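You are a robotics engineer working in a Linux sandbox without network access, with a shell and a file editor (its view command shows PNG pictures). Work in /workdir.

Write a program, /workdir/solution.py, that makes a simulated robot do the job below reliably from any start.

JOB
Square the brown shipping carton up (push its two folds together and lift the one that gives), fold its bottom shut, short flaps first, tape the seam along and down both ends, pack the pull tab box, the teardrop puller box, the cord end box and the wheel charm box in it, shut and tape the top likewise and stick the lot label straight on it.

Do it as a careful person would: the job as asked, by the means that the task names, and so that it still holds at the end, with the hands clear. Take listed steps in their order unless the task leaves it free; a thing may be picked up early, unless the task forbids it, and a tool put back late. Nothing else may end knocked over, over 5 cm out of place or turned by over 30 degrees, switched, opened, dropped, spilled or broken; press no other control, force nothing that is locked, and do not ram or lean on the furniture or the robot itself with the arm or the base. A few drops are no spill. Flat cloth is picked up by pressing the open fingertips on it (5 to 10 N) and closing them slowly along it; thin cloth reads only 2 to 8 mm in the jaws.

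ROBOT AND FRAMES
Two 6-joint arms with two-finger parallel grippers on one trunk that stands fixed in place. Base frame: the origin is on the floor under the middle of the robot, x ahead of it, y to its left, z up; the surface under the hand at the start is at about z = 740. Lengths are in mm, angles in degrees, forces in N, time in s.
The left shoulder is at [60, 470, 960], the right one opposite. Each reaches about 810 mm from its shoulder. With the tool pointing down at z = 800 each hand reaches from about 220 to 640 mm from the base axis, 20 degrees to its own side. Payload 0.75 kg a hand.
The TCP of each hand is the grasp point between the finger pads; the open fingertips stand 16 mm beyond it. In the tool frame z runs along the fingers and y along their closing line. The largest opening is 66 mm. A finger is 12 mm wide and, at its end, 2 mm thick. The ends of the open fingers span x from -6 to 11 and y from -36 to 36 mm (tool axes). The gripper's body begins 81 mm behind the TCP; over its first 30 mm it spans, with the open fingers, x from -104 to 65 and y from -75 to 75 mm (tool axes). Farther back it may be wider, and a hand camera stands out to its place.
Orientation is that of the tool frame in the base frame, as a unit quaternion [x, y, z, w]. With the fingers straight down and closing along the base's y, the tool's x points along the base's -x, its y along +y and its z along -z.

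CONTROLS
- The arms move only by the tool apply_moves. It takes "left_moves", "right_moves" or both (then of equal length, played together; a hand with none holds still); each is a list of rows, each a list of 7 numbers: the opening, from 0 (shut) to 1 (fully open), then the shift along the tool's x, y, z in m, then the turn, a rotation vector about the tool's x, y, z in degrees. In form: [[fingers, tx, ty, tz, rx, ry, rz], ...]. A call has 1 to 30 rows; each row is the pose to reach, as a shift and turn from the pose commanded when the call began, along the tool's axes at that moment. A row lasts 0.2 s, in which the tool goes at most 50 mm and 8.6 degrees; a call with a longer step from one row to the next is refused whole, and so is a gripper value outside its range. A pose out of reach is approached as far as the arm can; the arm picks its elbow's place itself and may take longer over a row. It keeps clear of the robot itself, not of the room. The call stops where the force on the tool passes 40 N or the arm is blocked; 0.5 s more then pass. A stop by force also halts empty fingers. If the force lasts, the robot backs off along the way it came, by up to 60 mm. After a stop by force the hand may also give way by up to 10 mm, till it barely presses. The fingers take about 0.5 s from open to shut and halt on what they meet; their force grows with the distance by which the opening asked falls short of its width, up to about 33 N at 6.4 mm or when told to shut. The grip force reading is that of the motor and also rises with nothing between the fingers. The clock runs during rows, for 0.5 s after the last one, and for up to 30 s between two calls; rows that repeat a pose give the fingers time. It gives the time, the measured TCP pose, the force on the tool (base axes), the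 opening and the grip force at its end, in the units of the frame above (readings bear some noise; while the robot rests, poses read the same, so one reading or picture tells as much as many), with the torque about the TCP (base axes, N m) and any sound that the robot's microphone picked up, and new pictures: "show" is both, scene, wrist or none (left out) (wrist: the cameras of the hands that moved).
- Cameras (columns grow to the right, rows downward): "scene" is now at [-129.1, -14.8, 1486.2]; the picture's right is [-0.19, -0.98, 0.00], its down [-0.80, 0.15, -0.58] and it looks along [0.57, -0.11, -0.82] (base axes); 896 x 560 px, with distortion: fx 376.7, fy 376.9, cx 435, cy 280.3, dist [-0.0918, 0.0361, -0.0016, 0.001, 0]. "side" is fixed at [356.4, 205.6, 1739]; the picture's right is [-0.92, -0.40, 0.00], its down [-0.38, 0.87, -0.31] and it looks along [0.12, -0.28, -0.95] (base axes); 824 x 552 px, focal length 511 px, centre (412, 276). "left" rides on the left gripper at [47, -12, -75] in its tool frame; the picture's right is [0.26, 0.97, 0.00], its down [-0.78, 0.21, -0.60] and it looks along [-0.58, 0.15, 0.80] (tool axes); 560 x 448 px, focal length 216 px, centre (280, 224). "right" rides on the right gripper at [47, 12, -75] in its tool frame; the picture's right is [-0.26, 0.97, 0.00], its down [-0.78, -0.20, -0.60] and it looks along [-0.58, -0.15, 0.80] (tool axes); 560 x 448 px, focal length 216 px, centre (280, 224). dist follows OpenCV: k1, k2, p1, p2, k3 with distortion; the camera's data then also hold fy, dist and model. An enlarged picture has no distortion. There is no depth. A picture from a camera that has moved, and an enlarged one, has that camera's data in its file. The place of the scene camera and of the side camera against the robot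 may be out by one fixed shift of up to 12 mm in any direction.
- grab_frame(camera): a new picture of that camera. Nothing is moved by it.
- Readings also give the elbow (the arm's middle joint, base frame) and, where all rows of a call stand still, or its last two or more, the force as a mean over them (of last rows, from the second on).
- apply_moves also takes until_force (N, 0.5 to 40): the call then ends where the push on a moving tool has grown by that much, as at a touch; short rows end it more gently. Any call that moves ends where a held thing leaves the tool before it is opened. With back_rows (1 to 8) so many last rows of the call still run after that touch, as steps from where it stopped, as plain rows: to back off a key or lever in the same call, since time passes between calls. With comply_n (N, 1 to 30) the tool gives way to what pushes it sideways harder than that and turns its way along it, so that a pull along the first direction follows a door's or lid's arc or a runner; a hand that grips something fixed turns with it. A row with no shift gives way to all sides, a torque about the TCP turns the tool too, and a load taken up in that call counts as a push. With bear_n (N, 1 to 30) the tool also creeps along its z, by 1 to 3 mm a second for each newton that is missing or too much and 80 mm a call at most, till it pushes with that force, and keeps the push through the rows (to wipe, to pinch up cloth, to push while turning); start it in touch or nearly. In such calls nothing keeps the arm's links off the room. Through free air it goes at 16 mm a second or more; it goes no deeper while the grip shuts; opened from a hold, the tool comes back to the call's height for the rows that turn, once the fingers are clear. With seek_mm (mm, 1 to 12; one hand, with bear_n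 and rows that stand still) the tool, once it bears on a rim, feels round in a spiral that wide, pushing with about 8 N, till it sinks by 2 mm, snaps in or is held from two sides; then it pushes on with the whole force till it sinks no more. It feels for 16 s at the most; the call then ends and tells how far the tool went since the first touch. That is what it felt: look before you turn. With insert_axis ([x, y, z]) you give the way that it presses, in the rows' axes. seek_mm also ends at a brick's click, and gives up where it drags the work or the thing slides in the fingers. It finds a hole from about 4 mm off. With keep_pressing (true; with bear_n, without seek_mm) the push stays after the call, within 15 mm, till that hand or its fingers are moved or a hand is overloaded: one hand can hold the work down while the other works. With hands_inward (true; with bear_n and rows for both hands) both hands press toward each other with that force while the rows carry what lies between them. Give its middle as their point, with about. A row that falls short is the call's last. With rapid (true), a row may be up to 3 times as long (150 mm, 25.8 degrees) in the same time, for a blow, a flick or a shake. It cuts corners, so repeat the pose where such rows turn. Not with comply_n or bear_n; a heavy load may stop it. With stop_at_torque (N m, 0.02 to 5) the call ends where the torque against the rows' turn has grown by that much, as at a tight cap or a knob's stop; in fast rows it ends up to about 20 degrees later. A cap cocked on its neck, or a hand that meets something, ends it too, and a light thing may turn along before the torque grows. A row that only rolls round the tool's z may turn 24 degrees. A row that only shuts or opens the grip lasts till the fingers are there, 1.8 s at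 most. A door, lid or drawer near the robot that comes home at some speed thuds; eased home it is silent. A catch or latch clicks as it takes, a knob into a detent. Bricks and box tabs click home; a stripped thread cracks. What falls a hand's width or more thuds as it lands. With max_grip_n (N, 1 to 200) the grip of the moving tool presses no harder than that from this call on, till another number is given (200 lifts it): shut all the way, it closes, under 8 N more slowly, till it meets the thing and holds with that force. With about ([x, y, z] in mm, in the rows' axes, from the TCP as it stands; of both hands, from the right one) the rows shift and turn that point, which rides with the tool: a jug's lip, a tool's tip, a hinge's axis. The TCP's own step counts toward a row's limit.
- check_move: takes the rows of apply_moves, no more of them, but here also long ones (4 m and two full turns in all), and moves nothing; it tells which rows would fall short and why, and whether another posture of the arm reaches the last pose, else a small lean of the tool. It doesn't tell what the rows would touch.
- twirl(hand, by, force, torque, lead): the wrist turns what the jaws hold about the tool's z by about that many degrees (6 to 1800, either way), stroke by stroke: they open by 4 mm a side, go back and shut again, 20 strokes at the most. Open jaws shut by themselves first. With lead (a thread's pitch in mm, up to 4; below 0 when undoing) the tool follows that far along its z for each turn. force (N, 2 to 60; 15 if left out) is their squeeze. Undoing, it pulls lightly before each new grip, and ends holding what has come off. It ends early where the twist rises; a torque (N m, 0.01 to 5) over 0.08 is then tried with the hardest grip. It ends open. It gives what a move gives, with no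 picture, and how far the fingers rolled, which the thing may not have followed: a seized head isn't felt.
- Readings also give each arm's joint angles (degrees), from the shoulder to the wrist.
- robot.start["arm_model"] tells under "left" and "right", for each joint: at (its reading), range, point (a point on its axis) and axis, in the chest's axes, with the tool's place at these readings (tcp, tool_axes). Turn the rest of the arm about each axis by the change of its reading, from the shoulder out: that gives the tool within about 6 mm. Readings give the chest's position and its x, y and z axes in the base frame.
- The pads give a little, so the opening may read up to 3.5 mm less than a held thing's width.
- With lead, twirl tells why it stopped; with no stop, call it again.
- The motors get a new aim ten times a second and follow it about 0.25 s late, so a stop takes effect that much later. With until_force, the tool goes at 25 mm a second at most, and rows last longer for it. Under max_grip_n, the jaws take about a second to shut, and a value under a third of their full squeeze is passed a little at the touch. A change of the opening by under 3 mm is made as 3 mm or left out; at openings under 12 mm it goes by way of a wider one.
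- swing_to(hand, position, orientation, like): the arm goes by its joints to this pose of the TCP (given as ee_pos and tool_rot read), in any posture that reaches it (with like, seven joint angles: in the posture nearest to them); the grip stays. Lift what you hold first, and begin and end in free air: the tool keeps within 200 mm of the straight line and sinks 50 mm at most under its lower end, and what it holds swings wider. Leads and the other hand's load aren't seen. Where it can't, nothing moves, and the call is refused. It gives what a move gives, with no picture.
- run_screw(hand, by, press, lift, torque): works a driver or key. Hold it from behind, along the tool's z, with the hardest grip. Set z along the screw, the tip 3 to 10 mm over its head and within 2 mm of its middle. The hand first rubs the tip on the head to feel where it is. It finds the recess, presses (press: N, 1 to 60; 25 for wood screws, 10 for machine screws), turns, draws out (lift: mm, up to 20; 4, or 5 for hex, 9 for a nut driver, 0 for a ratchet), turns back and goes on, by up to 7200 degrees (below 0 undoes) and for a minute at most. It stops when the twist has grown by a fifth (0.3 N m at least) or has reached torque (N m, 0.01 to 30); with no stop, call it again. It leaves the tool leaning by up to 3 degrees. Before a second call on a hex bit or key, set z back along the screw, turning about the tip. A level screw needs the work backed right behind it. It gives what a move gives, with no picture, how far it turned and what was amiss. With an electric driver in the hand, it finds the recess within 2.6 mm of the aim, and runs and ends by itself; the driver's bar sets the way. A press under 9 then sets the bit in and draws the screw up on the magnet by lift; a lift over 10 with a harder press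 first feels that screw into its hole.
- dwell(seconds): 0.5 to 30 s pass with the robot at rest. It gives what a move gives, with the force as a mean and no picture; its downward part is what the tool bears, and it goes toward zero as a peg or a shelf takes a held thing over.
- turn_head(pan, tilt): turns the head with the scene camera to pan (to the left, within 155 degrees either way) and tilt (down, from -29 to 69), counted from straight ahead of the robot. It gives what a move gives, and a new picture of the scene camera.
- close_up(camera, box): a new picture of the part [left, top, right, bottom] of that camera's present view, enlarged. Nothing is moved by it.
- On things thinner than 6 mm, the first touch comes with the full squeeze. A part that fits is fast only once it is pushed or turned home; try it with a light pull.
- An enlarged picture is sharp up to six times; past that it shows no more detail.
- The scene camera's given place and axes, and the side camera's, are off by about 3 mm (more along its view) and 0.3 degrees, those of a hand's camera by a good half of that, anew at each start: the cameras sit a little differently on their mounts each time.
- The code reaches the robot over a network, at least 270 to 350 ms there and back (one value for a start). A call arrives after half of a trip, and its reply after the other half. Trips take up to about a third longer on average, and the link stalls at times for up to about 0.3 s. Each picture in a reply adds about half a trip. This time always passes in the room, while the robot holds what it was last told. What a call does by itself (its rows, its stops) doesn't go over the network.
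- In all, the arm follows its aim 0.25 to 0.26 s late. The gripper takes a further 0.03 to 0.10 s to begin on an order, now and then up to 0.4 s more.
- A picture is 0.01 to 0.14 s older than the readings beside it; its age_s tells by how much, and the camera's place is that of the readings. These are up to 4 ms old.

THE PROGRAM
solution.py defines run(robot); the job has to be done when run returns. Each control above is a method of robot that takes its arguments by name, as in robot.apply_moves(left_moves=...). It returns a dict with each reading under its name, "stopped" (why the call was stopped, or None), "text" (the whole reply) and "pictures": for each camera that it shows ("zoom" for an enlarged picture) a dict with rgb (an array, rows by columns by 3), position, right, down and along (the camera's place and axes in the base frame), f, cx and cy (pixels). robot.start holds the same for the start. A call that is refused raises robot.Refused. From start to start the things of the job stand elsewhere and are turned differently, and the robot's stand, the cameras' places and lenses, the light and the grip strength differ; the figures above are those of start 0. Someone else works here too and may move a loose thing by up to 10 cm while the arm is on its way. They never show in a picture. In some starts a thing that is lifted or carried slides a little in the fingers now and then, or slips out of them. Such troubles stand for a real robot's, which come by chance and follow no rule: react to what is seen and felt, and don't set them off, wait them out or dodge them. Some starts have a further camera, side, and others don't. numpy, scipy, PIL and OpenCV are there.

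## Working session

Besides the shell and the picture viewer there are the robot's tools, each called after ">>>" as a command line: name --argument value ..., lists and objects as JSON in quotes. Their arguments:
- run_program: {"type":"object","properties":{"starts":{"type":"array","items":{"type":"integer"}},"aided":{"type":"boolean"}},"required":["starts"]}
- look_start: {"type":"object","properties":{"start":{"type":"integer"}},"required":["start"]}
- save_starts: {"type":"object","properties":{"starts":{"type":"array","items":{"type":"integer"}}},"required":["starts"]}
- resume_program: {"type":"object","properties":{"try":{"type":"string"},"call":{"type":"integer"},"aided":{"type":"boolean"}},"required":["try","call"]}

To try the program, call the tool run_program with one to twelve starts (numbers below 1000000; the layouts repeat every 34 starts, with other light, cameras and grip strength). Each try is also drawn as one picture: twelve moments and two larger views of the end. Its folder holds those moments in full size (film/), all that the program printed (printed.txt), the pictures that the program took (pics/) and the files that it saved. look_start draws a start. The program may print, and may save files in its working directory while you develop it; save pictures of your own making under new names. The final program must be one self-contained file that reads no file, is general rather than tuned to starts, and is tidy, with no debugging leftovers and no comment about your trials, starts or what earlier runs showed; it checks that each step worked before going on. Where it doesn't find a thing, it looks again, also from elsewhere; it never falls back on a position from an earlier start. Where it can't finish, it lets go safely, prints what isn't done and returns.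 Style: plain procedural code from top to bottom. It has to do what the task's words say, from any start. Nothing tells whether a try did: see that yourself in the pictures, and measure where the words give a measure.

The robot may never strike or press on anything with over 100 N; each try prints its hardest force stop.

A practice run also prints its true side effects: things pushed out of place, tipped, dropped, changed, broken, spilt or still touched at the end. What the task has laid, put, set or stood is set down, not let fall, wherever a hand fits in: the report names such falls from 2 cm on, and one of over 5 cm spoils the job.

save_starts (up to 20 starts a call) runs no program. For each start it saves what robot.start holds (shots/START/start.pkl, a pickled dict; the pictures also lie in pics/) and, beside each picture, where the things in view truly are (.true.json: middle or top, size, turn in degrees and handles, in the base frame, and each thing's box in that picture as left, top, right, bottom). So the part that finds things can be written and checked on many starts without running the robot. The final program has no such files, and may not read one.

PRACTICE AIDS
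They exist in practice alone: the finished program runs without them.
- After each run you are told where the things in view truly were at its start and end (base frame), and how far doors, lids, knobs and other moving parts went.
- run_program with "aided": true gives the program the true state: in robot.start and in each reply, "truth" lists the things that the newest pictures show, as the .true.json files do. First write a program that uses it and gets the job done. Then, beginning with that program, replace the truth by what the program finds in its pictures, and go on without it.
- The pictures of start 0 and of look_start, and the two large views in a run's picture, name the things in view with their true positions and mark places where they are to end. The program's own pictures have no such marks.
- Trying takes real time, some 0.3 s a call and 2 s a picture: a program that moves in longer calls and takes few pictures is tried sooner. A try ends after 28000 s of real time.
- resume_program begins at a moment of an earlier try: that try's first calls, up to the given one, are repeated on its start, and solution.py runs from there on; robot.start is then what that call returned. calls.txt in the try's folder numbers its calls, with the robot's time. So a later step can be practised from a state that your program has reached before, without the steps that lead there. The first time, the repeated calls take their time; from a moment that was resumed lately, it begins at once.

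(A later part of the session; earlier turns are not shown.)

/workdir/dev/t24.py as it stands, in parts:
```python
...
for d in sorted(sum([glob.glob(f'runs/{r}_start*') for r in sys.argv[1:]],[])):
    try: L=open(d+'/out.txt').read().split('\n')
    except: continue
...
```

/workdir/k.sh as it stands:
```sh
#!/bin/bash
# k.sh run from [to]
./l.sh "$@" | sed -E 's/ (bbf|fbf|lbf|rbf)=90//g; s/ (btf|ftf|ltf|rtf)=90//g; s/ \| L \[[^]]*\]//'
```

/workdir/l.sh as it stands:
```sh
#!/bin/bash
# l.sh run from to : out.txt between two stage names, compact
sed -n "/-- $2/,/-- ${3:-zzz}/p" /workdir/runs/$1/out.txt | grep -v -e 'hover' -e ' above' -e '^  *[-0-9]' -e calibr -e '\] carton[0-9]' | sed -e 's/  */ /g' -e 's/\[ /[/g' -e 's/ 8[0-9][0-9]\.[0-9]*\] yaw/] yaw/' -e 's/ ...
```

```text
truly, parts that move: brown shipping carton left bottom flap turns from 90 (shut) to 0 (open) degrees: 0 at the start, 0 to 90.8 on the way, 89.7 at the end; brown shipping carton front bottom flap turns from 90 (shut) to 0 (open) degrees: 0 at the start, -0.2 to 90.4 on the way, 90 at the end; brown shipping carton back bottom flap turns from 90 (shut) to 0 (open) degrees: 0 at the start, -8.7 to 90.4 on the way, 90 at the end; brown shipping carton left wall turns from 90 (shut) to 0 (open) degrees: 2 at the start, 2 to 134.6 on the way, 88.7 at the end; brown shipping carton back wall turns from 90 (shut) to 0 (open) degrees: 178 at the start, 45.4 to 178 on the way, 91.3 at the end; brown shipping carton left top flap turns from 90 (shut) to 0 (open) degrees: 0 at the start, 0 to 91.1 on the way, 90 at the end; brown shipping carton front top flap turns from 90 (shut) to 0 (open) degrees: 0 at the start, -1.4 to 90.3 on the way, 90.3 at the end; brown shipping carton back top flap turns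 from 90 (shut) to 0 (open) degrees: 0 at the start, -2 to 90.3 on the way, 89.9 at the end

start 83: the program ran to its end; ended at 1436 s after 897 calls; force stops 24, the hardest at 40 N; side effects: tape gun on the floor; picture: runs/102_start83/film.png
truly, at the start (base frame, mm): brown shipping carton middle [509.0, -138.0, 742.0], turned -89.0 degrees; pull tab box middle [480.0, 93.0, 757.0], turned 41.0 degrees; brown shipping carton inside top [470.0, -139.0, 818.0], turned -89.0 degrees; teardrop puller box middle [401.0, 250.0, 757.0], turned 9.0 degrees; cord end box middle [599.0, 81.0, 757.0], turned 80.0 degrees; wheel charm box middle [598.0, 253.0, 757.0], turned -102.0 degrees; lot label middle [704.0, 158.0, 815.0], turned -89.0 degrees; brown shipping carton left bottom flap middle [429.0, -105.0, 748.0], turned to 0.0 degrees (shut 90.0, open 0.0); brown shipping carton front bottom flap middle [425.0, -140.0, 742.0], turned to 0.0 degrees (shut 90.0, open 0.0); brown shipping carton left wall middle [508.0, -103.0, 748.0], turned to 2.0 degrees (shut 90.0, open 0.0); brown shipping carton back bottom flap middle [428.0, -290.0, 751.0], turned to 0.0 degrees (shut 90.0, open 0.0); brown shipping carton back wall middle [512.0, -288.0, 751.0], turned to 178.0 degrees (shut 90.0, open 0.0); brown shipping carton left top flap middle [588.0, -102.0, 748.0], turned to 0.0 degrees (shut 90.0, open 0.0); brown shipping carton front top flap middle [593.0, -137.0, 742.0], turned to 0.0 degrees (shut 90.0, open 0.0); label feeder middle [730.0, 159.0, 777.0], turned -89.0 degrees; brown shipping carton back top flap middle [596.0, -286.0, 751.0], turned to 0.0 degrees (shut 90.0, open 0.0)
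truly, at the end (base frame, mm): brown shipping carton middle [477.0, -56.0, 787.0], turned -68.0 degrees; pull tab box middle [387.0, -28.0, 764.0], turned 22.0 degrees; teardrop puller box middle [411.0, -89.0, 760.0], turned 21.0 degrees; cord end box middle [384.0, -25.0, 798.0], turned -161.0 degrees; wheel charm box middle [407.0, -90.0, 794.0], turned 21.0 degrees; lot label middle [704.0, 158.0, 815.0], turned -89.0 degrees; brown shipping carton left top flap middle [381.0, -18.0, 829.0], turned to 90.0 degrees (shut 90.0, open 0.0); brown shipping carton front top flap middle [442.0, -71.0, 833.0], turned to 90.3 degrees (shut 90.0, open 0.0); brown shipping carton back top flap middle [372.0, -104.0, 833.0], turned to 90.3 degrees (shut 90.0, open 0.0); brown shipping carton left wall middle [365.0, 16.0, 787.0], turned to 87.8 degrees (shut 90.0, open 0.0); brown shipping carton right top flap middle [433.0, -156.0, 829.0], turned to 90.0 degrees (shut 90.0, open 0.0); brown shipping carton back wall middle [336.0, -118.0, 787.0], turned to 92.2 degrees (shut 90.0, open 0.0); brown shipping carton left bottom flap middle [381.0, -18.0, 745.0], turned to 89.7 degrees (shut 90.0, open 0.0); brown shipping carton front bottom flap middle [442.0, -71.0, 742.0], turned to 90.0 degrees (shut 90.0, open 0.0); brown shipping carton back bottom flap middle [372.0, -104.0, 742.0], turned to 90.0 degrees (shut 90.0, open 0.0); brown shipping carton right wall middle [448.0, -191.0, 787.0], turned to 87.8 degrees (shut 90.0, open 0.0)
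truly, parts that move: brown shipping carton left bottom flap turns from 90 (shut) to 0 (open) degrees: 0 at the start, 0 to 90 on the way, 89.7 at the end; brown shipping carton front bottom flap turns from 90 (shut) to 0 (open) degrees: 0 at the start, -0.5 to 90.3 on the way, 90 at the end; brown shipping carton left wall turns from 90 (shut) to 0 (open) degrees: 2 at the start, 2 to 135 on the way, 87.8 at the end; brown shipping carton back bottom flap turns from 90 (shut) to 0 (open) degrees: 0 at the start, -7.8 to 90.3 on the way, 90 at the end; brown shipping carton back wall turns from 90 (shut) to 0 (open) degrees: 178 at the start, 45 to 178 on the way, 92.2 at the end; brown shipping carton left top flap turns from 90 (shut) to 0 (open) degrees: 0 at the start, -1.1 to 90.9 on the way, 90 at the end; brown shipping carton front top flap turns from 90 (shut) to 0 (open) degrees: 0 at the start, -1.7 to 90.3 on the way, 90.3 at the end; brown shipping carton back top flap turns from 90 (shut) to 0 (open) degrees: 0 at the start, -1.7 to 90.3 on the way, 90.3 at the end
TROUBLE the tape gun was not found ['attempt:1695', 'tape_up:1413', 'take_gun:1298', 'grip_gun:1258', 'draw_gun_near:1241', 'find:872']

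start 84: the program ran to its end; ended at 1383 s after 863 calls; force stops 0; side effects: none; picture: runs/102_start84/film.png
truly, at the start (base frame, mm): brown shipping carton middle [470.0, -140.0, 742.0], turned -90.0 degrees; pull tab box middle [372.0, 25.0, 757.0], turned 162.0 degrees; brown shipping carton inside top [430.0, -140.0, 818.0], turned -90.0 degrees; teardrop puller box middle [332.0, 159.0, 757.0], turned 81.0 degrees; cord end box middle [510.0, 60.0, 757.0], turned -2.0 degrees; wheel charm box middle [492.0, 174.0, 757.0], turned 81.0 degrees; lot label middle [654.0, 115.0, 815.0], turned -90.0 degrees; brown shipping carton left bottom flap middle [390.0, -105.0, 748.0], turned to 0.0 degrees (shut 90.0, open 0.0); brown shipping carton front bottom flap middle [386.0, -140.0, 742.0], turned to 0.0 degrees (shut 90.0, open 0.0); brown shipping carton left wall middle [470.0, -105.0, 748.0], turned to 2.0 degrees (shut 90.0, open 0.0); brown shipping carton back bottom flap middle [386.0, -290.0, 751.0], turned to 0.0 degrees (shut 90.0, open 0.0); brown shipping carton left top flap middle [550.0, -105.0, 748.0], turned to 0.0 degrees (shut 90.0, open 0.0); brown shipping carton back wall middle [470.0, -290.0, 751.0], turned to 178.0 degrees (shut 90.0, open 0.0); brown shipping carton front top flap middle [554.0, -140.0, 742.0], turned to 0.0 degrees (shut 90.0, open 0.0); label feeder middle [680.0, 115.0, 777.0], turned -90.0 degrees; brown shipping carton back top flap middle [554.0, -290.0, 751.0], turned to 0.0 degrees (shut 90.0, open 0.0)
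truly, at the end (base frame, mm): brown shipping carton middle [463.0, -67.0, 787.0], turned -70.0 degrees; pull tab box middle [369.0, -32.0, 764.0], turned -159.0 degrees; teardrop puller box middle [395.0, -91.0, 760.0], turned -162.0 degrees; cord end box middle [367.0, -30.0, 798.0], turned 19.0 degrees; wheel charm box middle [391.0, -92.0, 794.0], turned -162.0 degrees; lot label middle [422.0, -90.0, 835.0], turned -158.0 degrees; red tape gun middle [511.0, -535.0, 769.0], turned 11.0 degrees
truly, parts that move: brown shipping carton left bottom flap turns from 90 (shut) to 0 (open) degrees: 0 at the start, 0 to 90 on the way, 89.7 at the end; brown shipping carton front bottom flap turns from 90 (shut) to 0 (open) degrees: 0 at the start, -0.7 to 90.3 on the way, 90 at the end; brown shipping carton left wall turns from 90 (shut) to 0 (open) degrees: 2 at the start, 2 to 135 on the way, 89.5 at the end; brown shipping carton back bottom flap turns from 90 (shut) to 0 (open) degrees: 0 at the start, -9.1 to 90.3 on the way, 90 at the end; brown shipping carton left top flap turns from 90 (shut) to 0 (open) degrees: 0 at the start, 0 to 90.1 on the way, 89.9 at the end; brown shipping carton back wall turns from 90 (shut) to 0 (open) degrees: 178 at the start, 45 to 178 on the way, 90.5 at the end; brown shipping carton front top flap turns from 90 (shut) to 0 (open) degrees: 0 at the start, -0.3 to 90.3 on the way, 90.2 at the end; brown shipping carton back top flap turns from 90 (shut) to 0 (open) degrees: 0 at the start, -1.5 to 90.3 on the way, 90 at the end

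start 85: the program ran to its end; ended at 1527 s after 923 calls; force stops 0; side effects: none; picture: runs/102_start85/film.png
truly, at the start (base frame, mm): brown shipping carton middle [365.0, -105.0, 742.0], turned -75.0 degrees; pull tab box middle [339.0, 91.0, 757.0], turned 100.0 degrees; brown shipping carton inside top [326.0, -115.0, 818.0], turned -75.0 degrees; teardrop puller box middle [372.0, 254.0, 757.0], turned 49.0 degrees; cord end box middle [478.0, 93.0, 757.0], turned 54.0 degrees; wheel charm box middle [492.0, 211.0, 757.0], turned -85.0 degrees; lot label middle [598.0, 158.0, 815.0], turned -79.0 degrees; brown shipping carton left wall middle [356.0, -71.0, 748.0], turned to 2.0 degrees (shut 90.0, open 0.0); brown shipping carton left bottom flap middle [278.0, -91.0, 748.0], turned to 0.0 degrees (shut 90.0, open 0.0); brown shipping carton front bottom flap middle [284.0, -126.0, 742.0], turned to 0.0 degrees (shut 90.0, open 0.0); brown shipping carton left top flap middle [433.0, -50.0, 748.0], turned to 0.0 degrees (shut 90.0, open 0.0); brown shipping carton front top flap middle [446.0, -83.0, 742.0], turned to 0.0 degrees (shut 90.0, open 0.0); brown shipping carton back wall middle [403.0, -249.0, 751.0], turned to 178.0 degrees (shut 90.0, open 0.0); brown shipping carton back bottom flap middle [322.0, -271.0, 751.0], turned to 0.0 degrees (shut 90.0, open 0.0); brown shipping carton back top flap middle [484.0, -228.0, 751.0], turned to 0.0 degrees (shut 90.0, open 0.0); label feeder middle [624.0, 162.0, 777.0], turned -79.0 degrees
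truly, at the end (base frame, mm): brown shipping carton middle [450.0, -71.0, 787.0], turned -70.0 degrees; pull tab box middle [362.0, -34.0, 764.0], turned -160.0 degrees; brown shipping carton inside top [377.0, -97.0, 748.0], turned -70.0 degrees; teardrop puller box middle [380.0, -98.0, 760.0], turned 19.0 degrees; cord end box middle [356.0, -34.0, 798.0], turned -162.0 degrees; wheel charm box middle [378.0, -98.0, 794.0], turned 18.0 degrees; lot label middle [407.0, -91.0, 835.0], turned -161.0 degrees; red tape gun middle [471.0, -486.0, 769.0], turned 7.0 degrees
truly, parts that move: brown shipping carton left wall turns from 90 (shut) to 0 (open) degrees: 2 at the start, 2 to 134.5 on the way, 89.1 at the end; brown shipping carton left bottom flap turns from 90 (shut) to 0 (open) degrees: 0 at the start, -0.2 to 90 on the way, 89.7 at the end; brown shipping carton front bottom flap turns from 90 (shut) to 0 (open) degrees: 0 at the start, -1.9 to 90.3 on the way, 90 at the end; brown shipping carton left top flap turns from 90 (shut) to 0 (open) degrees: 0 at the start, 0 to 90.2 on the way, 89.9 at the end; brown shipping carton front top flap turns from 90 (shut) to 0 (open) degrees: 0 at the start, 0 to 90.3 on the way, 90.2 at the end; brown shipping carton back wall turns from 90 (shut) to 0 (open) degrees: 178 at the start, 45.1 to 178 on the way, 90.9 at the end; brown shipping carton back bottom flap turns from 90 (shut) to 0 (open) degrees: 0 at the start, -8.5 to 90.3 on the way, 90 at the end; brown shipping carton back top flap turns from 90 (shut) to 0 (open) degrees: 0 at the start, -2.4 to 90.3 on the way, 90 at the end
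solution.py:488: RuntimeWarning: invalid value encountered in arccos
  print(f"{tag:9s} t={latest['time']:.0f} d {d} yaw {np.degrees(np.arctan2(-sx[0],sx[1]))-carton['yaw']:.1f} tilt {np.degrees(np.arccos(np.abs(F[2]).max())):.0f} {fl} | L {K.T@(point('left')-aim('left'))} R {K.T@(point('right')-aim('right'))}",x)

start 86: the program ran to its end; ended at 1534 s after 940 calls; force stops 0; side effects: none; picture: runs/102_start86/film.png
truly, at the start (base frame, mm): brown shipping carton middle [427.0, -208.0, 742.0], turned -84.0 degrees; pull tab box middle [321.0, -7.0, 757.0], turned -153.0 degrees; brown shipping carton inside top [388.0, -212.0, 818.0], turned -84.0 degrees; teardrop puller box middle [328.0, 124.0, 757.0], turned -145.0 degrees; cord end box middle [439.0, 42.0, 757.0], turned -83.0 degrees; wheel charm box middle [476.0, 146.0, 757.0], turned 169.0 degrees; lot label middle [596.0, 21.0, 815.0], turned -82.0 degrees; label feeder middle [622.0, 25.0, 777.0], turned -82.0 degrees; brown shipping carton left bottom flap middle [344.0, -181.0, 748.0], turned to 0.0 degrees (shut 90.0, open 0.0); brown shipping carton front bottom flap middle [344.0, -217.0, 742.0], turned to 0.0 degrees (shut 90.0, open 0.0); brown shipping carton left wall middle [423.0, -173.0, 748.0], turned to 2.0 degrees (shut 90.0, open 0.0); brown shipping carton back bottom flap middle [359.0, -366.0, 751.0], turned to 0.0 degrees (shut 90.0, open 0.0); brown shipping carton left top flap middle [503.0, -164.0, 748.0], turned to 0.0 degrees (shut 90.0, open 0.0); brown shipping carton front top flap middle [510.0, -199.0, 742.0], turned to 0.0 degrees (shut 90.0, open 0.0); brown shipping carton back wall middle [443.0, -357.0, 751.0], turned to 178.0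 degrees (shut 90.0, open 0.0); brown shipping carton back top flap middle [526.0, -348.0, 751.0], turned to 0.0 degrees (shut 90.0, open 0.0)
truly, at the end (base frame, mm): brown shipping carton middle [467.0, -167.0, 787.0], turned -84.0 degrees; pull tab box middle [387.0, -111.0, 764.0], turned 8.0 degrees; teardrop puller box middle [396.0, -176.0, 760.0], turned -173.0 degrees; cord end box middle [386.0, -111.0, 798.0], turned 7.0 degrees; wheel charm box middle [391.0, -178.0, 794.0], turned -173.0 degrees; lot label middle [420.0, -175.0, 835.0], turned -175.0 degrees; red tape gun middle [442.0, -591.0, 769.0], turned 22.0 degrees; brown shipping carton right top flap middle [397.0, -248.0, 828.0], turned to 91.7 degrees (shut 90.0, open 0.0); brown shipping carton right wall middle [401.0, -286.0, 787.0], turned to 89.3 degrees (shut 90.0, open 0.0); brown shipping carton back top flap middle [352.0, -179.0, 833.0], turned to 89.9 degrees (shut 90.0, open 0.0); brown shipping carton back wall middle [314.0, -183.0, 787.0], turned to 90.7 degrees (shut 90.0, open 0.0); brown shipping carton right bottom flap middle [397.0, -248.0, 745.0], turned to 89.7 degrees (shut 90.0, open 0.0)
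truly, parts that move: brown shipping carton left bottom flap turns from 90 (shut) to 0 (open) degrees: 0 at the start, 0 to 90.1 on the way, 89.7 at the end; brown shipping carton front bottom flap turns from 90 (shut) to 0 (open) degrees: 0 at the start, -0.6 to 90.4 on the way, 90 at the end; brown shipping carton left wall turns from 90 (shut) to 0 (open) degrees: 2 at the start, 2 to 133.3 on the way, 89.3 at the end; brown shipping carton back bottom flap turns from 90 (shut) to 0 (open) degrees: 0 at the start, -7.9 to 90.4 on the way, 90 at the end; brown shipping carton left top flap turns from 90 (shut) to 0 (open) degrees: 0 at the start, 0 to 90.8 on the way, 89.9 at the end; brown shipping carton front top flap turns from 90 (shut) to 0 (open) degrees: 0 at the start, -0.6 to 90.3 on the way, 90.2 at the end; brown shipping carton back wall turns from 90 (shut) to 0 (open) degrees: 178 at the start, 45 to 178 on the way, 90.7 at the end; brown shipping carton back top flap turns from 90 (shut) to 0 (open) degrees: 0 at the start, -2.5 to 90.4 on the way, 89.9 at the end
solution.py:488: RuntimeWarning: invalid value encountered in arccos
  print(f"{tag:9s} t={latest['time']:.0f} d {d} yaw {np.degrees(np.arctan2(-sx[0],sx[1]))-carton['yaw']:.1f} tilt {np.degrees(np.arccos(np.abs(F[2]).max())):.0f} {fl} | L {K.T@(point('left')-aim('left'))} R {K.T@(point('right')-aim('right'))}",x)

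start 87: the program ran to its end; ended at 1520 s after 891 calls; force stops 0; side effects: none; picture: runs/102_start87/film.png
truly, at the start (base frame, mm): pull tab box middle [327.0, 38.0, 757.0], turned 39.0 degrees; brown shipping carton inside top [423.0, -199.0, 818.0], turned -106.0 degrees; teardrop puller box middle [334.0, 141.0, 757.0], turned 162.0 degrees; cord end box middle [499.0, 39.0, 757.0], turned 68.0 degrees; wheel charm box middle [468.0, 157.0, 757.0], turned -35.0 degrees; lot label middle [601.0, 37.0, 815.0], turned -90.0 degrees; brown shipping carton front bottom flap middle [381.0, -187.0, 742.0], turned to 0.0 degrees (shut 90.0, open 0.0); brown shipping carton left bottom flap middle [394.0, -155.0, 748.0], turned to 0.0 degrees (shut 90.0, open 0.0); brown shipping carton back bottom flap middle [340.0, -332.0, 751.0], turned to 0.0 degrees (shut 90.0, open 0.0); brown shipping carton left wall middle [471.0, -176.0, 748.0], turned to 2.0 degrees (shut 90.0, open 0.0); brown shipping carton back wall middle [421.0, -354.0, 751.0], turned to 178.0 degrees (shut 90.0, open 0.0); brown shipping carton left top flap middle [548.0, -198.0, 748.0], turned to 0.0 degrees (shut 90.0, open 0.0); brown shipping carton front top flap middle [542.0, -233.0, 742.0], turned to 0.0 degrees (shut 90.0, open 0.0); brown shipping carton back top flap middle [501.0, -377.0, 751.0], turned to 0.0 degrees (shut 90.0, open 0.0); label feeder middle [627.0, 37.0, 777.0], turned -90.0 degrees
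truly, at the end (base frame, mm): brown shipping carton middle [463.0, -152.0, 787.0], turned -84.0 degrees; pull tab box middle [383.0, -99.0, 764.0], turned -175.0 degrees; brown shipping carton inside top [387.0, -159.0, 748.0], turned -84.0 degrees; teardrop puller box middle [390.0, -163.0, 760.0], turned -175.0 degrees; cord end box middle [380.0, -96.0, 798.0], turned 5.0 degrees; wheel charm box middle [387.0, -164.0, 794.0], turned 4.0 degrees; lot label middle [415.0, -160.0, 835.0], turned -174.0 degrees; red tape gun middle [444.0, -611.0, 769.0], turned 24.0 degrees; brown shipping carton right top flap middle [394.0, -233.0, 829.0], turned to 89.9 degrees (shut 90.0, open 0.0); brown shipping carton right wall middle [398.0, -271.0, 787.0], turned to 89.7 degrees (shut 90.0, open 0.0); brown shipping carton back top flap middle [348.0, -164.0, 833.0], turned to 89.8 degrees (shut 90.0, open 0.0); brown shipping carton back wall middle [310.0, -167.0, 787.0], turned to 90.3 degrees (shut 90.0, open 0.0); brown shipping carton right bottom flap middle [394.0, -233.0, 745.0], turned to 89.7 degrees (shut 90.0, open 0.0)
truly, parts that move: brown shipping carton front bottom flap turns from 90 (shut) to 0 (open) degrees: 0 at the start, -0.5 to 90.4 on the way, 90 at the end; brown shipping carton left bottom flap turns from 90 (shut) to 0 (open) degrees: 0 at the start, 0 to 90 on the way, 89.7 at the end; brown shipping carton back bottom flap turns from 90 (shut) to 0 (open) degrees: 0 at the start, -7.6 to 90.4 on the way, 90 at the end; brown shipping carton left wall turns from 90 (shut) to 0 (open) degrees: 2 at the start, 2 to 111.5 on the way, 89.7 at the end; brown shipping carton back wall turns from 90 (shut) to 0 (open) degrees: 178 at the start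, 45 to 178 on the way, 90.3 at the end; brown shipping carton left top flap turns from 90 (shut) to 0 (open) degrees: 0 at the start, 0 to 90 on the way, 89.9 at the end; brown shipping carton front top flap turns from 90 (shut) to 0 (open) degrees: 0 at the start, -1.3 to 90.3 on the way, 90.2 at the end; brown shipping carton back top flap turns from 90 (shut) to 0 (open) degrees: 0 at the start, -1.8 to 90.3 on the way, 89.8 at the end
```

```bash
cd /workdir; grep -E "Trying|TROUBLE|held up|ALL DONE|\] stuck|healed|leant|left the tool" runs/102*/out.txt | cut -c6-200 | sed 's#/out.txt##'
```

```text
102_start76:   >> stopped in row 3 (right hand): the held thing left the tool; the commanded pose is now the measured one
102_start76:   >> stopped in row 3 (right hand): the held thing left the tool; the commanded pose is now the measured one
102_start76:[1490] stuck [  0.7  33.3 835. ] yaw 1.0 0 [835. 836.] w 13.3
102_start76:[1498] ALL DONE
102_start77:   >> stopped in row 3 (right hand): the held thing left the tool; the commanded pose is now the measured one
102_start77:   >> stopped in row 13 (right hand): the held thing left the tool; the commanded pose is now the measured one
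102_start77:Trying again, as the tape gun slipped out of the hand.
102_start77:   >> stopped in row 14 (right hand): the held thing left the tool; the commanded pose is now the measured one
102_start77:Trying again, as the tape gun slipped out of the hand.
102_start77:   >> stopped in row 17 (right hand): the held thing left the tool; the commanded pose is now the measured one
102_start77:TROUBLE Trouble('the tape gun slipped out of the hand') ['run:2234', 'attempt:2270', 'attempt:1695', 'tape_up:1415', 'put_gun_down:1312', 'go:302', 'move:298', 'send:526', 'se
102_start78:   >> stopped in row 3 (right hand): the held thing left the tool; the commanded pose is now the measured one
102_start78:Trying again, as an end wall was not felt.
102_start78:Trying again, as the pull tab box was not found.
102_start78:Trying again, as the pull tab box was not found.
102_start78:TROUBLE Trouble('the pull tab box was not found') ['run:2241', 'attempt:2270', 'attempt:1695', 'pack_box:1537', 'park_box:1994', 'find:872']
102_start79:Trying again, as stopped in row 4 (left hand): the force on the tool passed its limit at 47 N (the readings are from after the stop); the commanded pose is now the measured on
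102_start79:[1527] stuck [ -2.8  32.8 835. ] yaw -0.7 0 [835. 836.] w 13.0
102_start79:[1536] ALL DONE
102_start80:[1369] stuck [ -1.9  34.6 835. ] yaw 0.4 0 [835. 835.] w 13.0
102_start80:[1378] ALL DONE
102_start81:[1359] stuck [ -2.7  27.7 835. ] yaw -0.5 0 [834. 835.] w 13.0
102_start81:[1368] ALL DONE
102_start82:   >> stopped in row 3 (right hand): the held thing left the tool; the commanded pose is now the measured one
102_start82:   >> stopped in row 3 (right hand): the held thing left the tool; the commanded pose is now the measured one
102_start82:[1432] stuck [ -6.6  36.5 835. ] yaw 0.4 0 [835. 835.] w 13.0
102_start82:[1442] ALL DONE
102_start83:   >> stopped in row 4 (left hand): the held thing left the tool; the commanded pose is now the measured one
102_start83:   >> stopped (left hand): the held thing left the tool; the commanded pose is now the measured one
102_start83:Trying again, as the pull tab box slipped out of the hand.
102_start83:   >> stopped in row 3 (right hand): the held thing left the tool; the commanded pose is now the measured one
102_start83:Trying again, as stopped in row 2 (right hand): the force on the tool passed its limit at 40 N (the readings are from after the stop); the commanded pose is now the measured o
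102_start83:Setting down was held up, as stopped in row 3 (right hand): the force on the tool passed its limit at 40 N (the readings are from after the stop); the commanded pose is now th
102_start83:Setting down was held up, as stopped in row 3 (right hand): the force on the tool passed its limit at 40 N (the readings are from after the stop); the commanded pose is now th
102_start83:Setting down was held up, as stopped in row 3 (right hand): the force on the tool passed its limit at 40 N (the readings are from after the stop); the commanded pose is now th
102_start83:Setting down was held up, as stopped in row 3 (right hand): the force on the tool passed its limit at 40 N (the readings are from after the stop); the commanded pose is now th
102_start83:Setting down was held up, as stopped in row 4 (right hand): the force on the tool passed its limit at 40 N (the readings are from after the stop); the commanded pose is now th
102_start83:Trying again, as the tape gun was not found.
102_start83:TROUBLE Trouble('the tape gun was not found') ['run:2250', 'attempt:2270', 'attempt:1695', 'tape_up:1413', 'take_gun:1298', 'grip_gun:1258', 'draw_gun_near:1241', 'find:872']
102_start84:[1370] stuck [ -5.1  37.  835. ] yaw 2.0 0 [835. 835.] w 13.0
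102_start84:[1380] ALL DONE
102_start85:   >> stopped in row 4 (left hand): the held thing left the tool; the commanded pose is now the measured one
102_start85:Trying again, as the pull tab box slipped out of the hand.
102_start85:[1514] stuck [ -2.9  25.  835. ] yaw -0.6 0 [835. 835.] w 13.0
102_start85:[1524] ALL DONE
102_start86:   >> stopped in row 3 (right hand): the held thing left the tool; the commanded pose is now the measured one
102_start86:   >> stopped in row 3 (right hand): the held thing left the tool; the commanded pose is now the measured one
102_start86:Trying again, as the label was not gripped.
102_start86:[1522] stuck [ -1.5  34.9 835. ] yaw -0.3 0 [835. 836.] w 13.2
102_start86:[1531] ALL DONE
102_start87:   >> stopped in row 3 (right hand): the held thing left the tool; the commanded pose is now the measured one
102_start87:[1507] stuck [ -0.5  31.  835. ] yaw 0.7 0 [835. 836.] w 13.1
102_start87:[1516] ALL DONE
```

```bash
cd /workdir && CUT=170 ./k.sh 102_start77 gunb | grep -v "^\[[0-9]*\] wall" | head -90
```

```text
[545] -- gunb
[566] gun true roller [-182.5 -34.1 -21.9] rot [0.8 -7.7 0.3] seen [-179.1 -32.2 -26.9]
[572] gun15 [-2.5 -0. -0.9 -0.5 -7.8 0.1] share 0.89
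[572] gun true roller [-181.3 -32.7 -21.4] rot [0.4 -7.6 0.3] seen [-182.4 -32.7 -20.5]
[580] gun17 [-2.1 0.4 -1.7 -0.7 -7.4 -0.1] share 0.80
[580] gun true roller [-182.4 -31.8 -22.9] rot [0.8 -7.6 0.5] seen [-182.3 -31.6 -20.1]
[580] skew 0 -162.7 3.5
gun t=588 d [-0.1 -2.9] yaw -0.7 tilt 1 rbf=91 R [-0.5 -0.4 -0.4] roller [-137.6 0.5 852. ] a 93
near-46 t=600 d [-1.3 -3.1] yaw -0.8 rbf=91 R [0.6 2.5 3.7] roller [-125.3 3.2 860.6] a 89
 >> heard: rip
near-30 t=603 d [-1.3 -3.1] yaw -0.8 rbf=91 R [5.7 -1.2 -2.4] roller [-127.4 -1.1 869.1] a 88
near-14 t=606 d [-1.3 -3.1] yaw -0.8 rbf=91 R [6.2 -1.2 -2.3] roller [-126.6 4.9 884.8] a 89
 >> heard: rip
near-2 t=609 d [-1.2 -3.1] yaw -0.8 rbf=91 R [6. -1.3 -2. ] roller [-126.4 4.9 896.9] a 89
[614] gun18 [-11.2 0. -2.2 -0.1 -6.9 -0.4] share 0.76
[614] gun true roller [-190.7 -29.3 -23.3] rot [2.4 -7.1 -0.3] seen [-191.7 -30.8 -19.3]
over t=618 d [-0.6 -2.8] yaw -0.6 rbf=91 R [1.9 -0.6 0.5] roller [-97.3 -0.2 934.2] a 91
 >> heard: rip
edge t=622 d [-0.6 -2.9] yaw -0.6 rbf=91 R [0.8 0.6 -0.7] roller [-92.6 5. 920.8] a 90
 >> heard: rip, rip
half t=631 d [-0.7 -2.6] yaw -0.6 rbf=91 R [2.2 -0.7 -1.5] roller [0.9 -4.1 920.5] a 91
 >> heard: rip, rip
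s60 t=634 d [-0.5 -0.3] yaw -0.6 btf=2 rbf=91 R [-4.1 -1.7 -2.6] roller [54. -3.2 920.4] a 62
 >> heard: rip
s92 t=637 d [-0.6 -0.] yaw -0.6 btf=2 rbf=91 R [-3.4 -6.4 -4.2] roller [85.8 -6.8 920. ] a 45
 >> heard: rip
s112 t=640 d [-0.6 -0.] yaw -0.6 btf=2 rbf=91 R [-3.4 -4.9 -4.8] roller [104.5 -5.2 920.6] a 43
s124 t=642 d [-0.6 0.1] yaw -0.5 btf=2 rbf=91 R [11.6 -12. -25.2] roller [135.2 -12.7 897.6] a 49
s136 t=645 d [-0.6 0.1] yaw -0.5 btf=2 rbf=91 R [12.3 -11.1 -24.1] roller [148.6 -12. 899.3] a 49
beyond t=650 d [-0.6 0.1] yaw -0.5 btf=2 rbf=91 R [0.3 0.3 -1.8] roller [135. -1.3 899.6] a 36
 >> heard: rip
 >> heard: rip
far-11 t=662 d [-0.9 0.7] yaw -0.6 btf=2 rbf=91 R [-0.7 1.9 -8.1] roller [126.5 1.5 882.1] a 39
far-30 t=665 d [-1.3 1.] yaw -0.4 btf=2 rbf=91 R [-1.8 1.7 0.5] roller [126.3 1.1 870.7] a 38
 >> heard: rip
far-52 t=669 d [-2.9 3.5] yaw 1.1 btf=2 rbf=91 R [-4. 1.2 1.9] roller [125. -3.3 850.7] a 36
 >> heard: snap
taped t=680 d [-8.8 4.] yaw 1.4 btf=2 R [-0.7 5.1 4.1] roller [165.8 -8.2 957.9] a 77
 >> heard: thud
 >> stopped in row 13 (right hand): the held thing left the tool
Trying again, as the tape gun slipped out of the hand.
shut t=723 d [-0.9 -0.4] yaw -1.1 btf=2 rbf=91 R [1.1 -1.4 -1.3] 
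[723] gapes 101.8 100.0
[723] search tape gun
[746] gun true roller [-182. -33.3 -21.4] rot [0.4 -8. 0.2] seen [-179.1 -32.2 -26.9]
[752] gun22 [-1.2 0.1 -0.2 -0.5 -7.5 0.2] share 0.83
[752] gun true roller [-181. -32.3 -20.1] rot [0.5 -7.6 0.2] seen [-181.2 -32.9 -18.9]
[761] gun24 [-1.1 0.4 -0.7 -0.7 -7.2 -0. ] share 0.70
[761] gun true roller [-181.6 -30.4 -19.8] rot [0.6 -7. 0.2] seen [-181.3 -31.8 -18.5]
[761] skew -3 -164.9 3.5
gun t=770 d [-1.1 -0.7] yaw -1.0 rbf=91 R [-0.6 0.3 1. ] roller [-139.2 -4.8 856.3] a 92
 >> heard: rip
near-46 t=782 d [-1.3 -0.1] yaw -0.8 rbf=91 R [-1.3 2.2 4.9] roller [-124.8 -1.1 866. ] a 89
 >> heard: rip
near-30 t=785 d [-1.3 -0.1] yaw -0.8 rbf=91 R [3.9 -1.9 -1.2] roller [-126. 3.5 874. ] a 89
 >> heard: rip
near-14 t=788 d [-1.3 -0.1] yaw -0.8 rbf=91 R [4.6 -1.4 -1.5] roller [-124.9 1.1 889.4] a 90
near-2 t=791 d [-1.3 -0.1] yaw -0.8 rbf=91 R [4.9 -1.5 -1.3] roller [-127.3 1.6 900.9] a 89
[796] gun25 [-6.2 0.1 -0.7 -0. -6.7 -0.4] share 0.75
[796] gun true roller [-186.3 -29.9 -21.1] rot [2.9 -6.8 -0.3] seen [-186.8 -30.8 -17. ]
over t=800 d [-1.3 -0.1] yaw -0.8 rbf=91 R [-0.5 0.9 1.4] roller [-100.4 -3.9 934.5] a 90
 >> heard: rip
edge t=803 d [-1.4 -0.2] yaw -0.8 rbf=91 R [0.8 -0.8 -0.2] roller [-91.9 1.8 920.8] a 90
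 >> heard: rip, rip
half t=813 d [-1.9 0.4] yaw -0.9 btf=2 rbf=91 R [2.6 -1.6 -0.9] roller [4.7 -4.4 920.7] a 91
 >> heard: rip, rip
s60 t=816 d [-1.9 0.5] yaw -0.9 btf=2 rbf=91 R [-3.1 -4. -1.7] roller [57.7 -6.6 920.3] a 62
 >> heard: rip
s92 t=819 d [-1.9 0.9] yaw -0.8 btf=2 rbf=91 R [-4.9 -4.7 -4. ] roller [85.8 -7.3 920. ] a 45
 >> heard: rip
s112 t=822 d [-1.8 0.9] yaw -0.8 btf=2 rbf=91 R [-1.6 -5.1 -4.6] roller [107.5 -7.5 920.3] a 43
s124 t=824 d [-1.8 0.9] yaw -0.8 btf=2 rbf=91 R [11.4 -12.8 -23.9] roller [134.2 -14.3 899.2] a 48
s136 t=827 d [-1.8 0.9] yaw -0.8 btf=2 rbf=91 R [10.6 -9.7 -23.5] roller [146.3 -12.2 899.8] a 48
beyond t=834 d [-1.8 0.9] yaw -0.8 btf=2 rbf=91 R [1. 0.6 1.2] roller [137.4 -2.3 901.9] a 36
 >> heard: rip
 >> heard: rip
far-11 t=847 d [-3.1 2.7] yaw -0.1 btf=3 rbf=91 R [-0.9 -0. -7.9] roller [126.1 -3.4 884. ] a 39
far-30 t=850 d [-4.2 4.2] yaw 0.5 btf=3 rbf=91 R [-2.7 -0.2 0.4] roller [127.3 -5.2 871.8] a 37
 >> heard: rip
far-52 t=853 d [-5. 5.] yaw 1.0 btf=3 rbf=91 R [-3.7 -0.2 0.3] roller [127. -6. 848.6] a 37
 >> heard: snap
taped t=864 d [-10.4 4.5] yaw 1.2 btf=2 R [-2.6 5.2 3.9] roller [174.6 -8. 957.9] a 80
 >> heard: thud
 >> stopped in row 14 (right hand): the held thing left the tool
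Trying again, as the tape gun slipped out of the hand.
shut t=907 d [-1.4 -0.4] yaw -1.0 btf=2 rbf=91 R [1.1 -1.3 -0.1] 
[907] gapes 102.2 100.0
[907] search tape gun
[935] gun true roller [-179.6 -33.4 -28.8] rot [-0.4 -10.3 0.3] seen [-179.1 -32.2 -26.9]
[941] gun29 [0.8 0. -0.9 -0.8 -9.7 0.2] share 0.88
```

View /workdir/runs/102_start77/film.png

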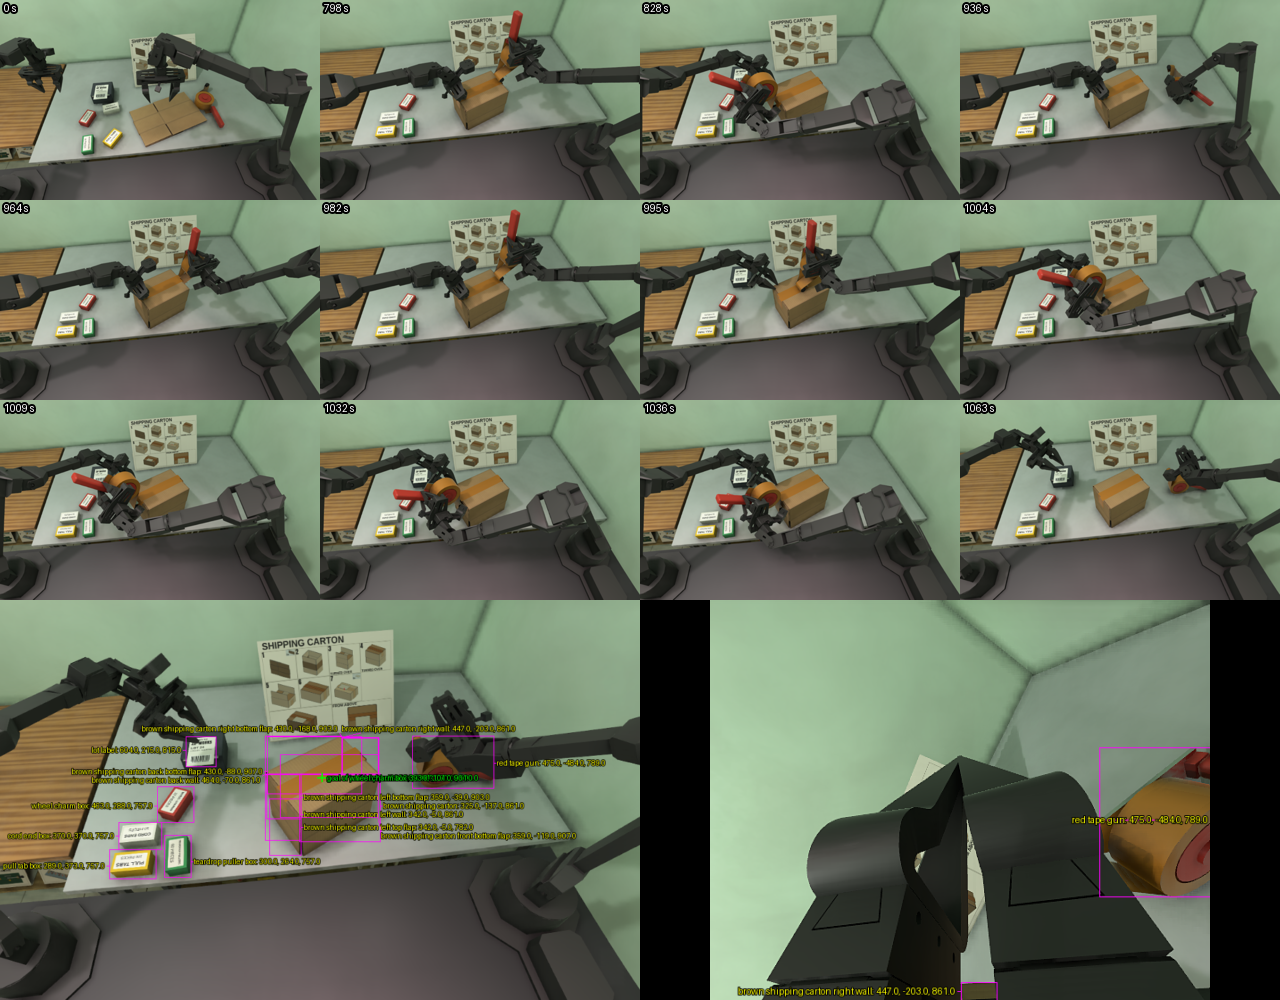

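```bash
cd /workdir && sed -n 1305,1320p solution.py; awk '$1>=640 && $1<=700' runs/102_start77/log.txt | cut -c1-260; echo; awk '$1>=853 && $1<=875' runs/102_start77/log.txt | cut -c1-260;  awk '$1>=1030' runs/102_start77/log.txt | cut -c1-260
```

```text
def put_gun_down(pose):
    a = arm['right']
    a['contact'] = MIDDLE
    if aim('right')[2] > 900 or aim('right')[2] > 850 and aim('right')[1] > -370:
        x = (aim('right') - carton['centre']) @ carton['s']
        if x > -250:
            go('right', [gun_over(min(x, 200)), gun_over(-172)], step=25, turn=5)
        go('right', gun_aloft(), step=25, turn=5)
        see_gun_in_hand()
        a['contact'] = in_hand(GRIP_ON_GUN, gun['slip'])
        go('right', gun_raised(pose, 1, 60), step=25, turn=5)
    if a['R'][2, 2] > -.8:
        go('right', [gun_raised(pose, f) for f in np.linspace(1, .125, 8)], step=12, turn=4)
    go('right', [gun_raised(pose, 0), to()], step=8, turn=4)
    a.update(holds=None, load=0.0)
    go('right', [to(), to(g=.8), to(), to(), to(aim('right') + 60 * UP), to(aim('right') + 180 * UP)])
640 tape_up:1414 tape_seam:1382 r [332 18 921] e[-3.5 -4.9 -4.8] r[-0 2 -1] F[-1 -14 3] w21.8 q[85 38 72 -104 63 -112]
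642 tape_up:1414 tape_seam:1382 r [328 29 921] e[-15.3 6.7 -25.2] r[3 5 -0] F[-1 -17 -2] w21.8 q[86 40 68 -102 63 -110]
645 tape_up:1414 tape_seam:1382 r [324 40 921] e[-14.7 7.7 -24.1] r[3 5 -0] F[-0 -18 -3] w21.8 q[86 43 64 -101 63 -112]
648 tape_up:1414 tape_seam:1385 r [324 40 899] e[3.4 3.2 6.9] r[1 -2 0] F[0 -19 -2] w21.8 q[87 49 58 -106 64 -122]
650 tape_up:1414 tape_seam:1386 settle:318 r [324 40 899] e[0.2 0.4 -1.8] r[-0 -0 0] F[1 2 -2] w21.8 q[87 49 59 -104 63 -122]
653 tape_up:1414 tape_seam:1388 l [390 9 913] e[4.7 13.3 -3.4] r[4 -8 -4] F[7 -8 32] w24.1 q[36 37 75 55 68 -109] | r [327 31 899] e[-0.2 1.4 -1.9] r[-1 -0 0] F[1 24 -9] w21.8 q[86 47 62 -105 63 -121]
654 tape_up:1414 tape_seam:1389 tape_wall:1335 r [328 28 898] e[7.8 -5.3 3.1] r[-0 -1 -1] F[-2 -11 -2] w22.6 q[86 48 61 -105 64 -123]
656 tape_up:1414 tape_seam:1389 tape_wall:1335 r [328 28 898] e[7 -3.8 0.6] r[1 -0 -2] F[-1 8 -4] w23.3 q[86 48 61 -105 64 -126]
658 tape_up:1414 tape_seam:1389 tape_wall:1335 r [328 28 898] e[5.6 -3.7 -5.3] r[1 0 -2] F[-0 20 -7] w24.1 q[86 48 62 -105 64 -128]
659 tape_up:1414 tape_seam:1389 tape_wall:1335 r [328 28 898] e[5 -2 -6.3] r[1 0 -1] F[-1 18 -9] w24.8 q[86 48 62 -105 64 -130]
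661 tape_up:1414 tape_seam:1389 tape_wall:1335 r [328 28 898] e[4.2 -1.4 -6.8] r[2 0 -1] F[1 21 -8] w25.2 q[86 48 62 -105 64 -132]
662 tape_up:1414 tape_seam:1389 tape_wall:1335 r [328 28 898] e[2 0.1 -8.1] r[2 1 -1] F[-0 27 -10] w25.9 q[86 48 63 -105 64 -133]
665 tape_up:1414 tape_seam:1389 tape_wall:1335 r [328 28 879] e[2.2 -1.1 0.5] r[1 -0 -1] F[-2 7 2] w25.9 q[86 49 63 -106 64 -132]
669 tape_up:1414 tape_seam:1389 tape_wall:1335 r [328 28 857] e[2.6 -3.4 1.9] r[0 -1 -1] F[-2 6 1] w25.9 q[86 51 64 -107 65 -131]
672 tape_up:1414 tape_seam:1391 r [328 28 857] e[3.6 -5.3 0.7] r[-0 -1 -1] F[-2 24 -11] w25.9 q[85 45 72 -109 66 -118]
673 tape_up:1414 tape_seam:1391 r [328 28 857] e[3.3 -5.3 2.3] r[-1 -1 -1] F[-0 26 -8] w25.9 q[84 41 78 -111 67 -109]
677 tape_up:1414 tape_seam:1395 l [390 9 913] e[5.5 15.8 -3.3] r[4 -8 -4] F[-5 6 32] w23.3 q[36 37 75 55 68 -108] | r [309 50 959] e[5.2 1.6 4 ] r[-0 -2 1] F[1 17 -6] w21.8 q[83 24 82 -108 64 -84]
680 tape_up:1414 tape_seam:1397 l [442 152 1009] e[1 2 1.5] r[0 -0 0] F[0 0 -6] w23.3 q[18 28 75 57 88 -105]
685 tape_up:1415 put_gun_down:1311 r [431 -249 1131] e[0.2 1.7 0.1] r[-1 -0 0] F[8 9 -6] w21.8 q[43 -13 134 -141 43 -58]
692 tape_up:1415 put_gun_down:1312 r [447 -382 1047] e[1 3.4 5.3] r[-1 -1 1] F[0 1 -6] w0.0 q[37 -4 140 -119 65 -6]
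693 let_go:1683 r [447 -382 1047] e[0.9 0.9 2.4] r[-0 -0 0] F[0 1 -4] w0.0 q[37 -4 140 -118 65 -7]
698 tape_up:1407 let_go:1683 l [443 154 1014] e[0.1 0.1 1 ] r[-0 -0 -0] F[7 -1 -2] w36.3 q[18 28 75 57 88 -105]
700 tape_up:1408 rest:825 l [443 154 1015] e[0.4 -0.1 0.3] r[-0 -0 -0] F[14 -4 -1] w36.3 q[18 28 75 57 88 -105] | r [448 -381 1049] e[1 1.1 2.4] r[0 -0 0] F[0 3 -6] w0.0 q[37 -5 140 -118 65 -7]

853 tape_up:1414 tape_seam:1389 tape_wall:1335 r [330 20 857] e[1.2 -3.4 0.3] r[1 -0 -1] F[-3 4 1] w25.9 q[86 47 73 -111 64 -125]
856 tape_up:1414 tape_seam:1391 r [330 20 857] e[0.9 -5.6 -0.6] r[-0 -0 -1] F[-2 22 -10] w25.9 q[85 41 80 -112 65 -113]
858 tape_up:1414 tape_seam:1391 r [330 20 857] e[1.7 -4.6 0.9] r[-1 -1 -1] F[-2 23 -10] w25.9 q[84 37 85 -114 66 -105]
862 tape_up:1414 tape_seam:1395 l [393 5 913] e[6.4 15.4 -3.4] r[4 -8 -4] F[-2 4 30] w22.9 q[36 38 73 55 68 -108] | r [310 41 959] e[5.4 -0.4 3.1] r[-1 -2 0] F[0 11 -8] w22.9 q[82 21 88 -110 62 -80]
864 tape_up:1414 tape_seam:1397 l [437 150 1009] e[2.2 1.6 0.8] r[0 -0 1] F[2 -1 -6] w22.9 q[19 28 76 57 88 -105]
870 tape_up:1415 put_gun_down:1311 r [446 -251 1131] e[-0.2 1.2 -0.7] r[-1 -1 0] F[8 9 -6] w22.6 q[38 -12 133 -151 40 -50]
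1032 tape_up:1414 tape_seam:1389 tape_wall:1335 r [333 12 879] e[0.3 -3 2.2] r[1 0 -1] F[-3 7 2] w25.5 q[85 41 79 -112 62 -122]
1035 tape_up:1414 tape_seam:1389 tape_wall:1335 r [333 12 857] e[0.4 -4.5 1.7] r[1 -0 -1] F[-3 7 2] w25.5 q[85 43 79 -113 63 -119]
1038 tape_up:1414 tape_seam:1391 r [333 12 857] e[2.5 -5.8 1.6] r[-0 -1 -1] F[-1 20 -12] w25.5 q[84 38 86 -116 64 -107]
1040 tape_up:1414 tape_seam:1391 r [333 12 857] e[2.1 -5.4 2.4] r[-1 -1 -1] F[-3 21 -12] w25.5 q[83 34 90 -117 64 -99]
1043 tape_up:1414 tape_seam:1395 l [397 -0 913] e[5.5 13.8 -3.3] r[4 -8 -4] F[2 2 32] w22.9 q[36 39 71 55 69 -106] | r [312 32 959] e[3.2 1 2.6] r[-1 -2 1] F[0 4 -10] w22.6 q[82 18 93 -113 59 -77]
1046 tape_up:1414 tape_seam:1397 l [434 147 1009] e[1.9 0 0.7] r[-0 -0 0] F[14 -6 -1] w22.9 q[19 27 76 57 87 -105]
1051 tape_up:1415 put_gun_down:1311 r [462 -253 1131] e[1.3 0.8 -3.2] r[-0 -0 0] F[9 8 -8] w22.6 q[33 -10 132 -162 38 -40]
1058 tape_up:1415 put_gun_down:1312 r [453 -417 1027] e[2.2 2.7 7.3] r[-0 -1 1] F[0 2 -7] w0.0 q[32 -4 139 -113 61 4]
1060 let_go:1683 l [434 148 1011] e[-0.1 0.1 0.9] r[-0 -0 0] F[10 -4 -2] w35.9 q[19 27 76 57 88 -105] | r [453 -417 1027] e[1.6 1.3 5.2] r[0 -1 0] F[-0 -0 -2] w0.0 q[32 -4 139 -112 61 4]
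```

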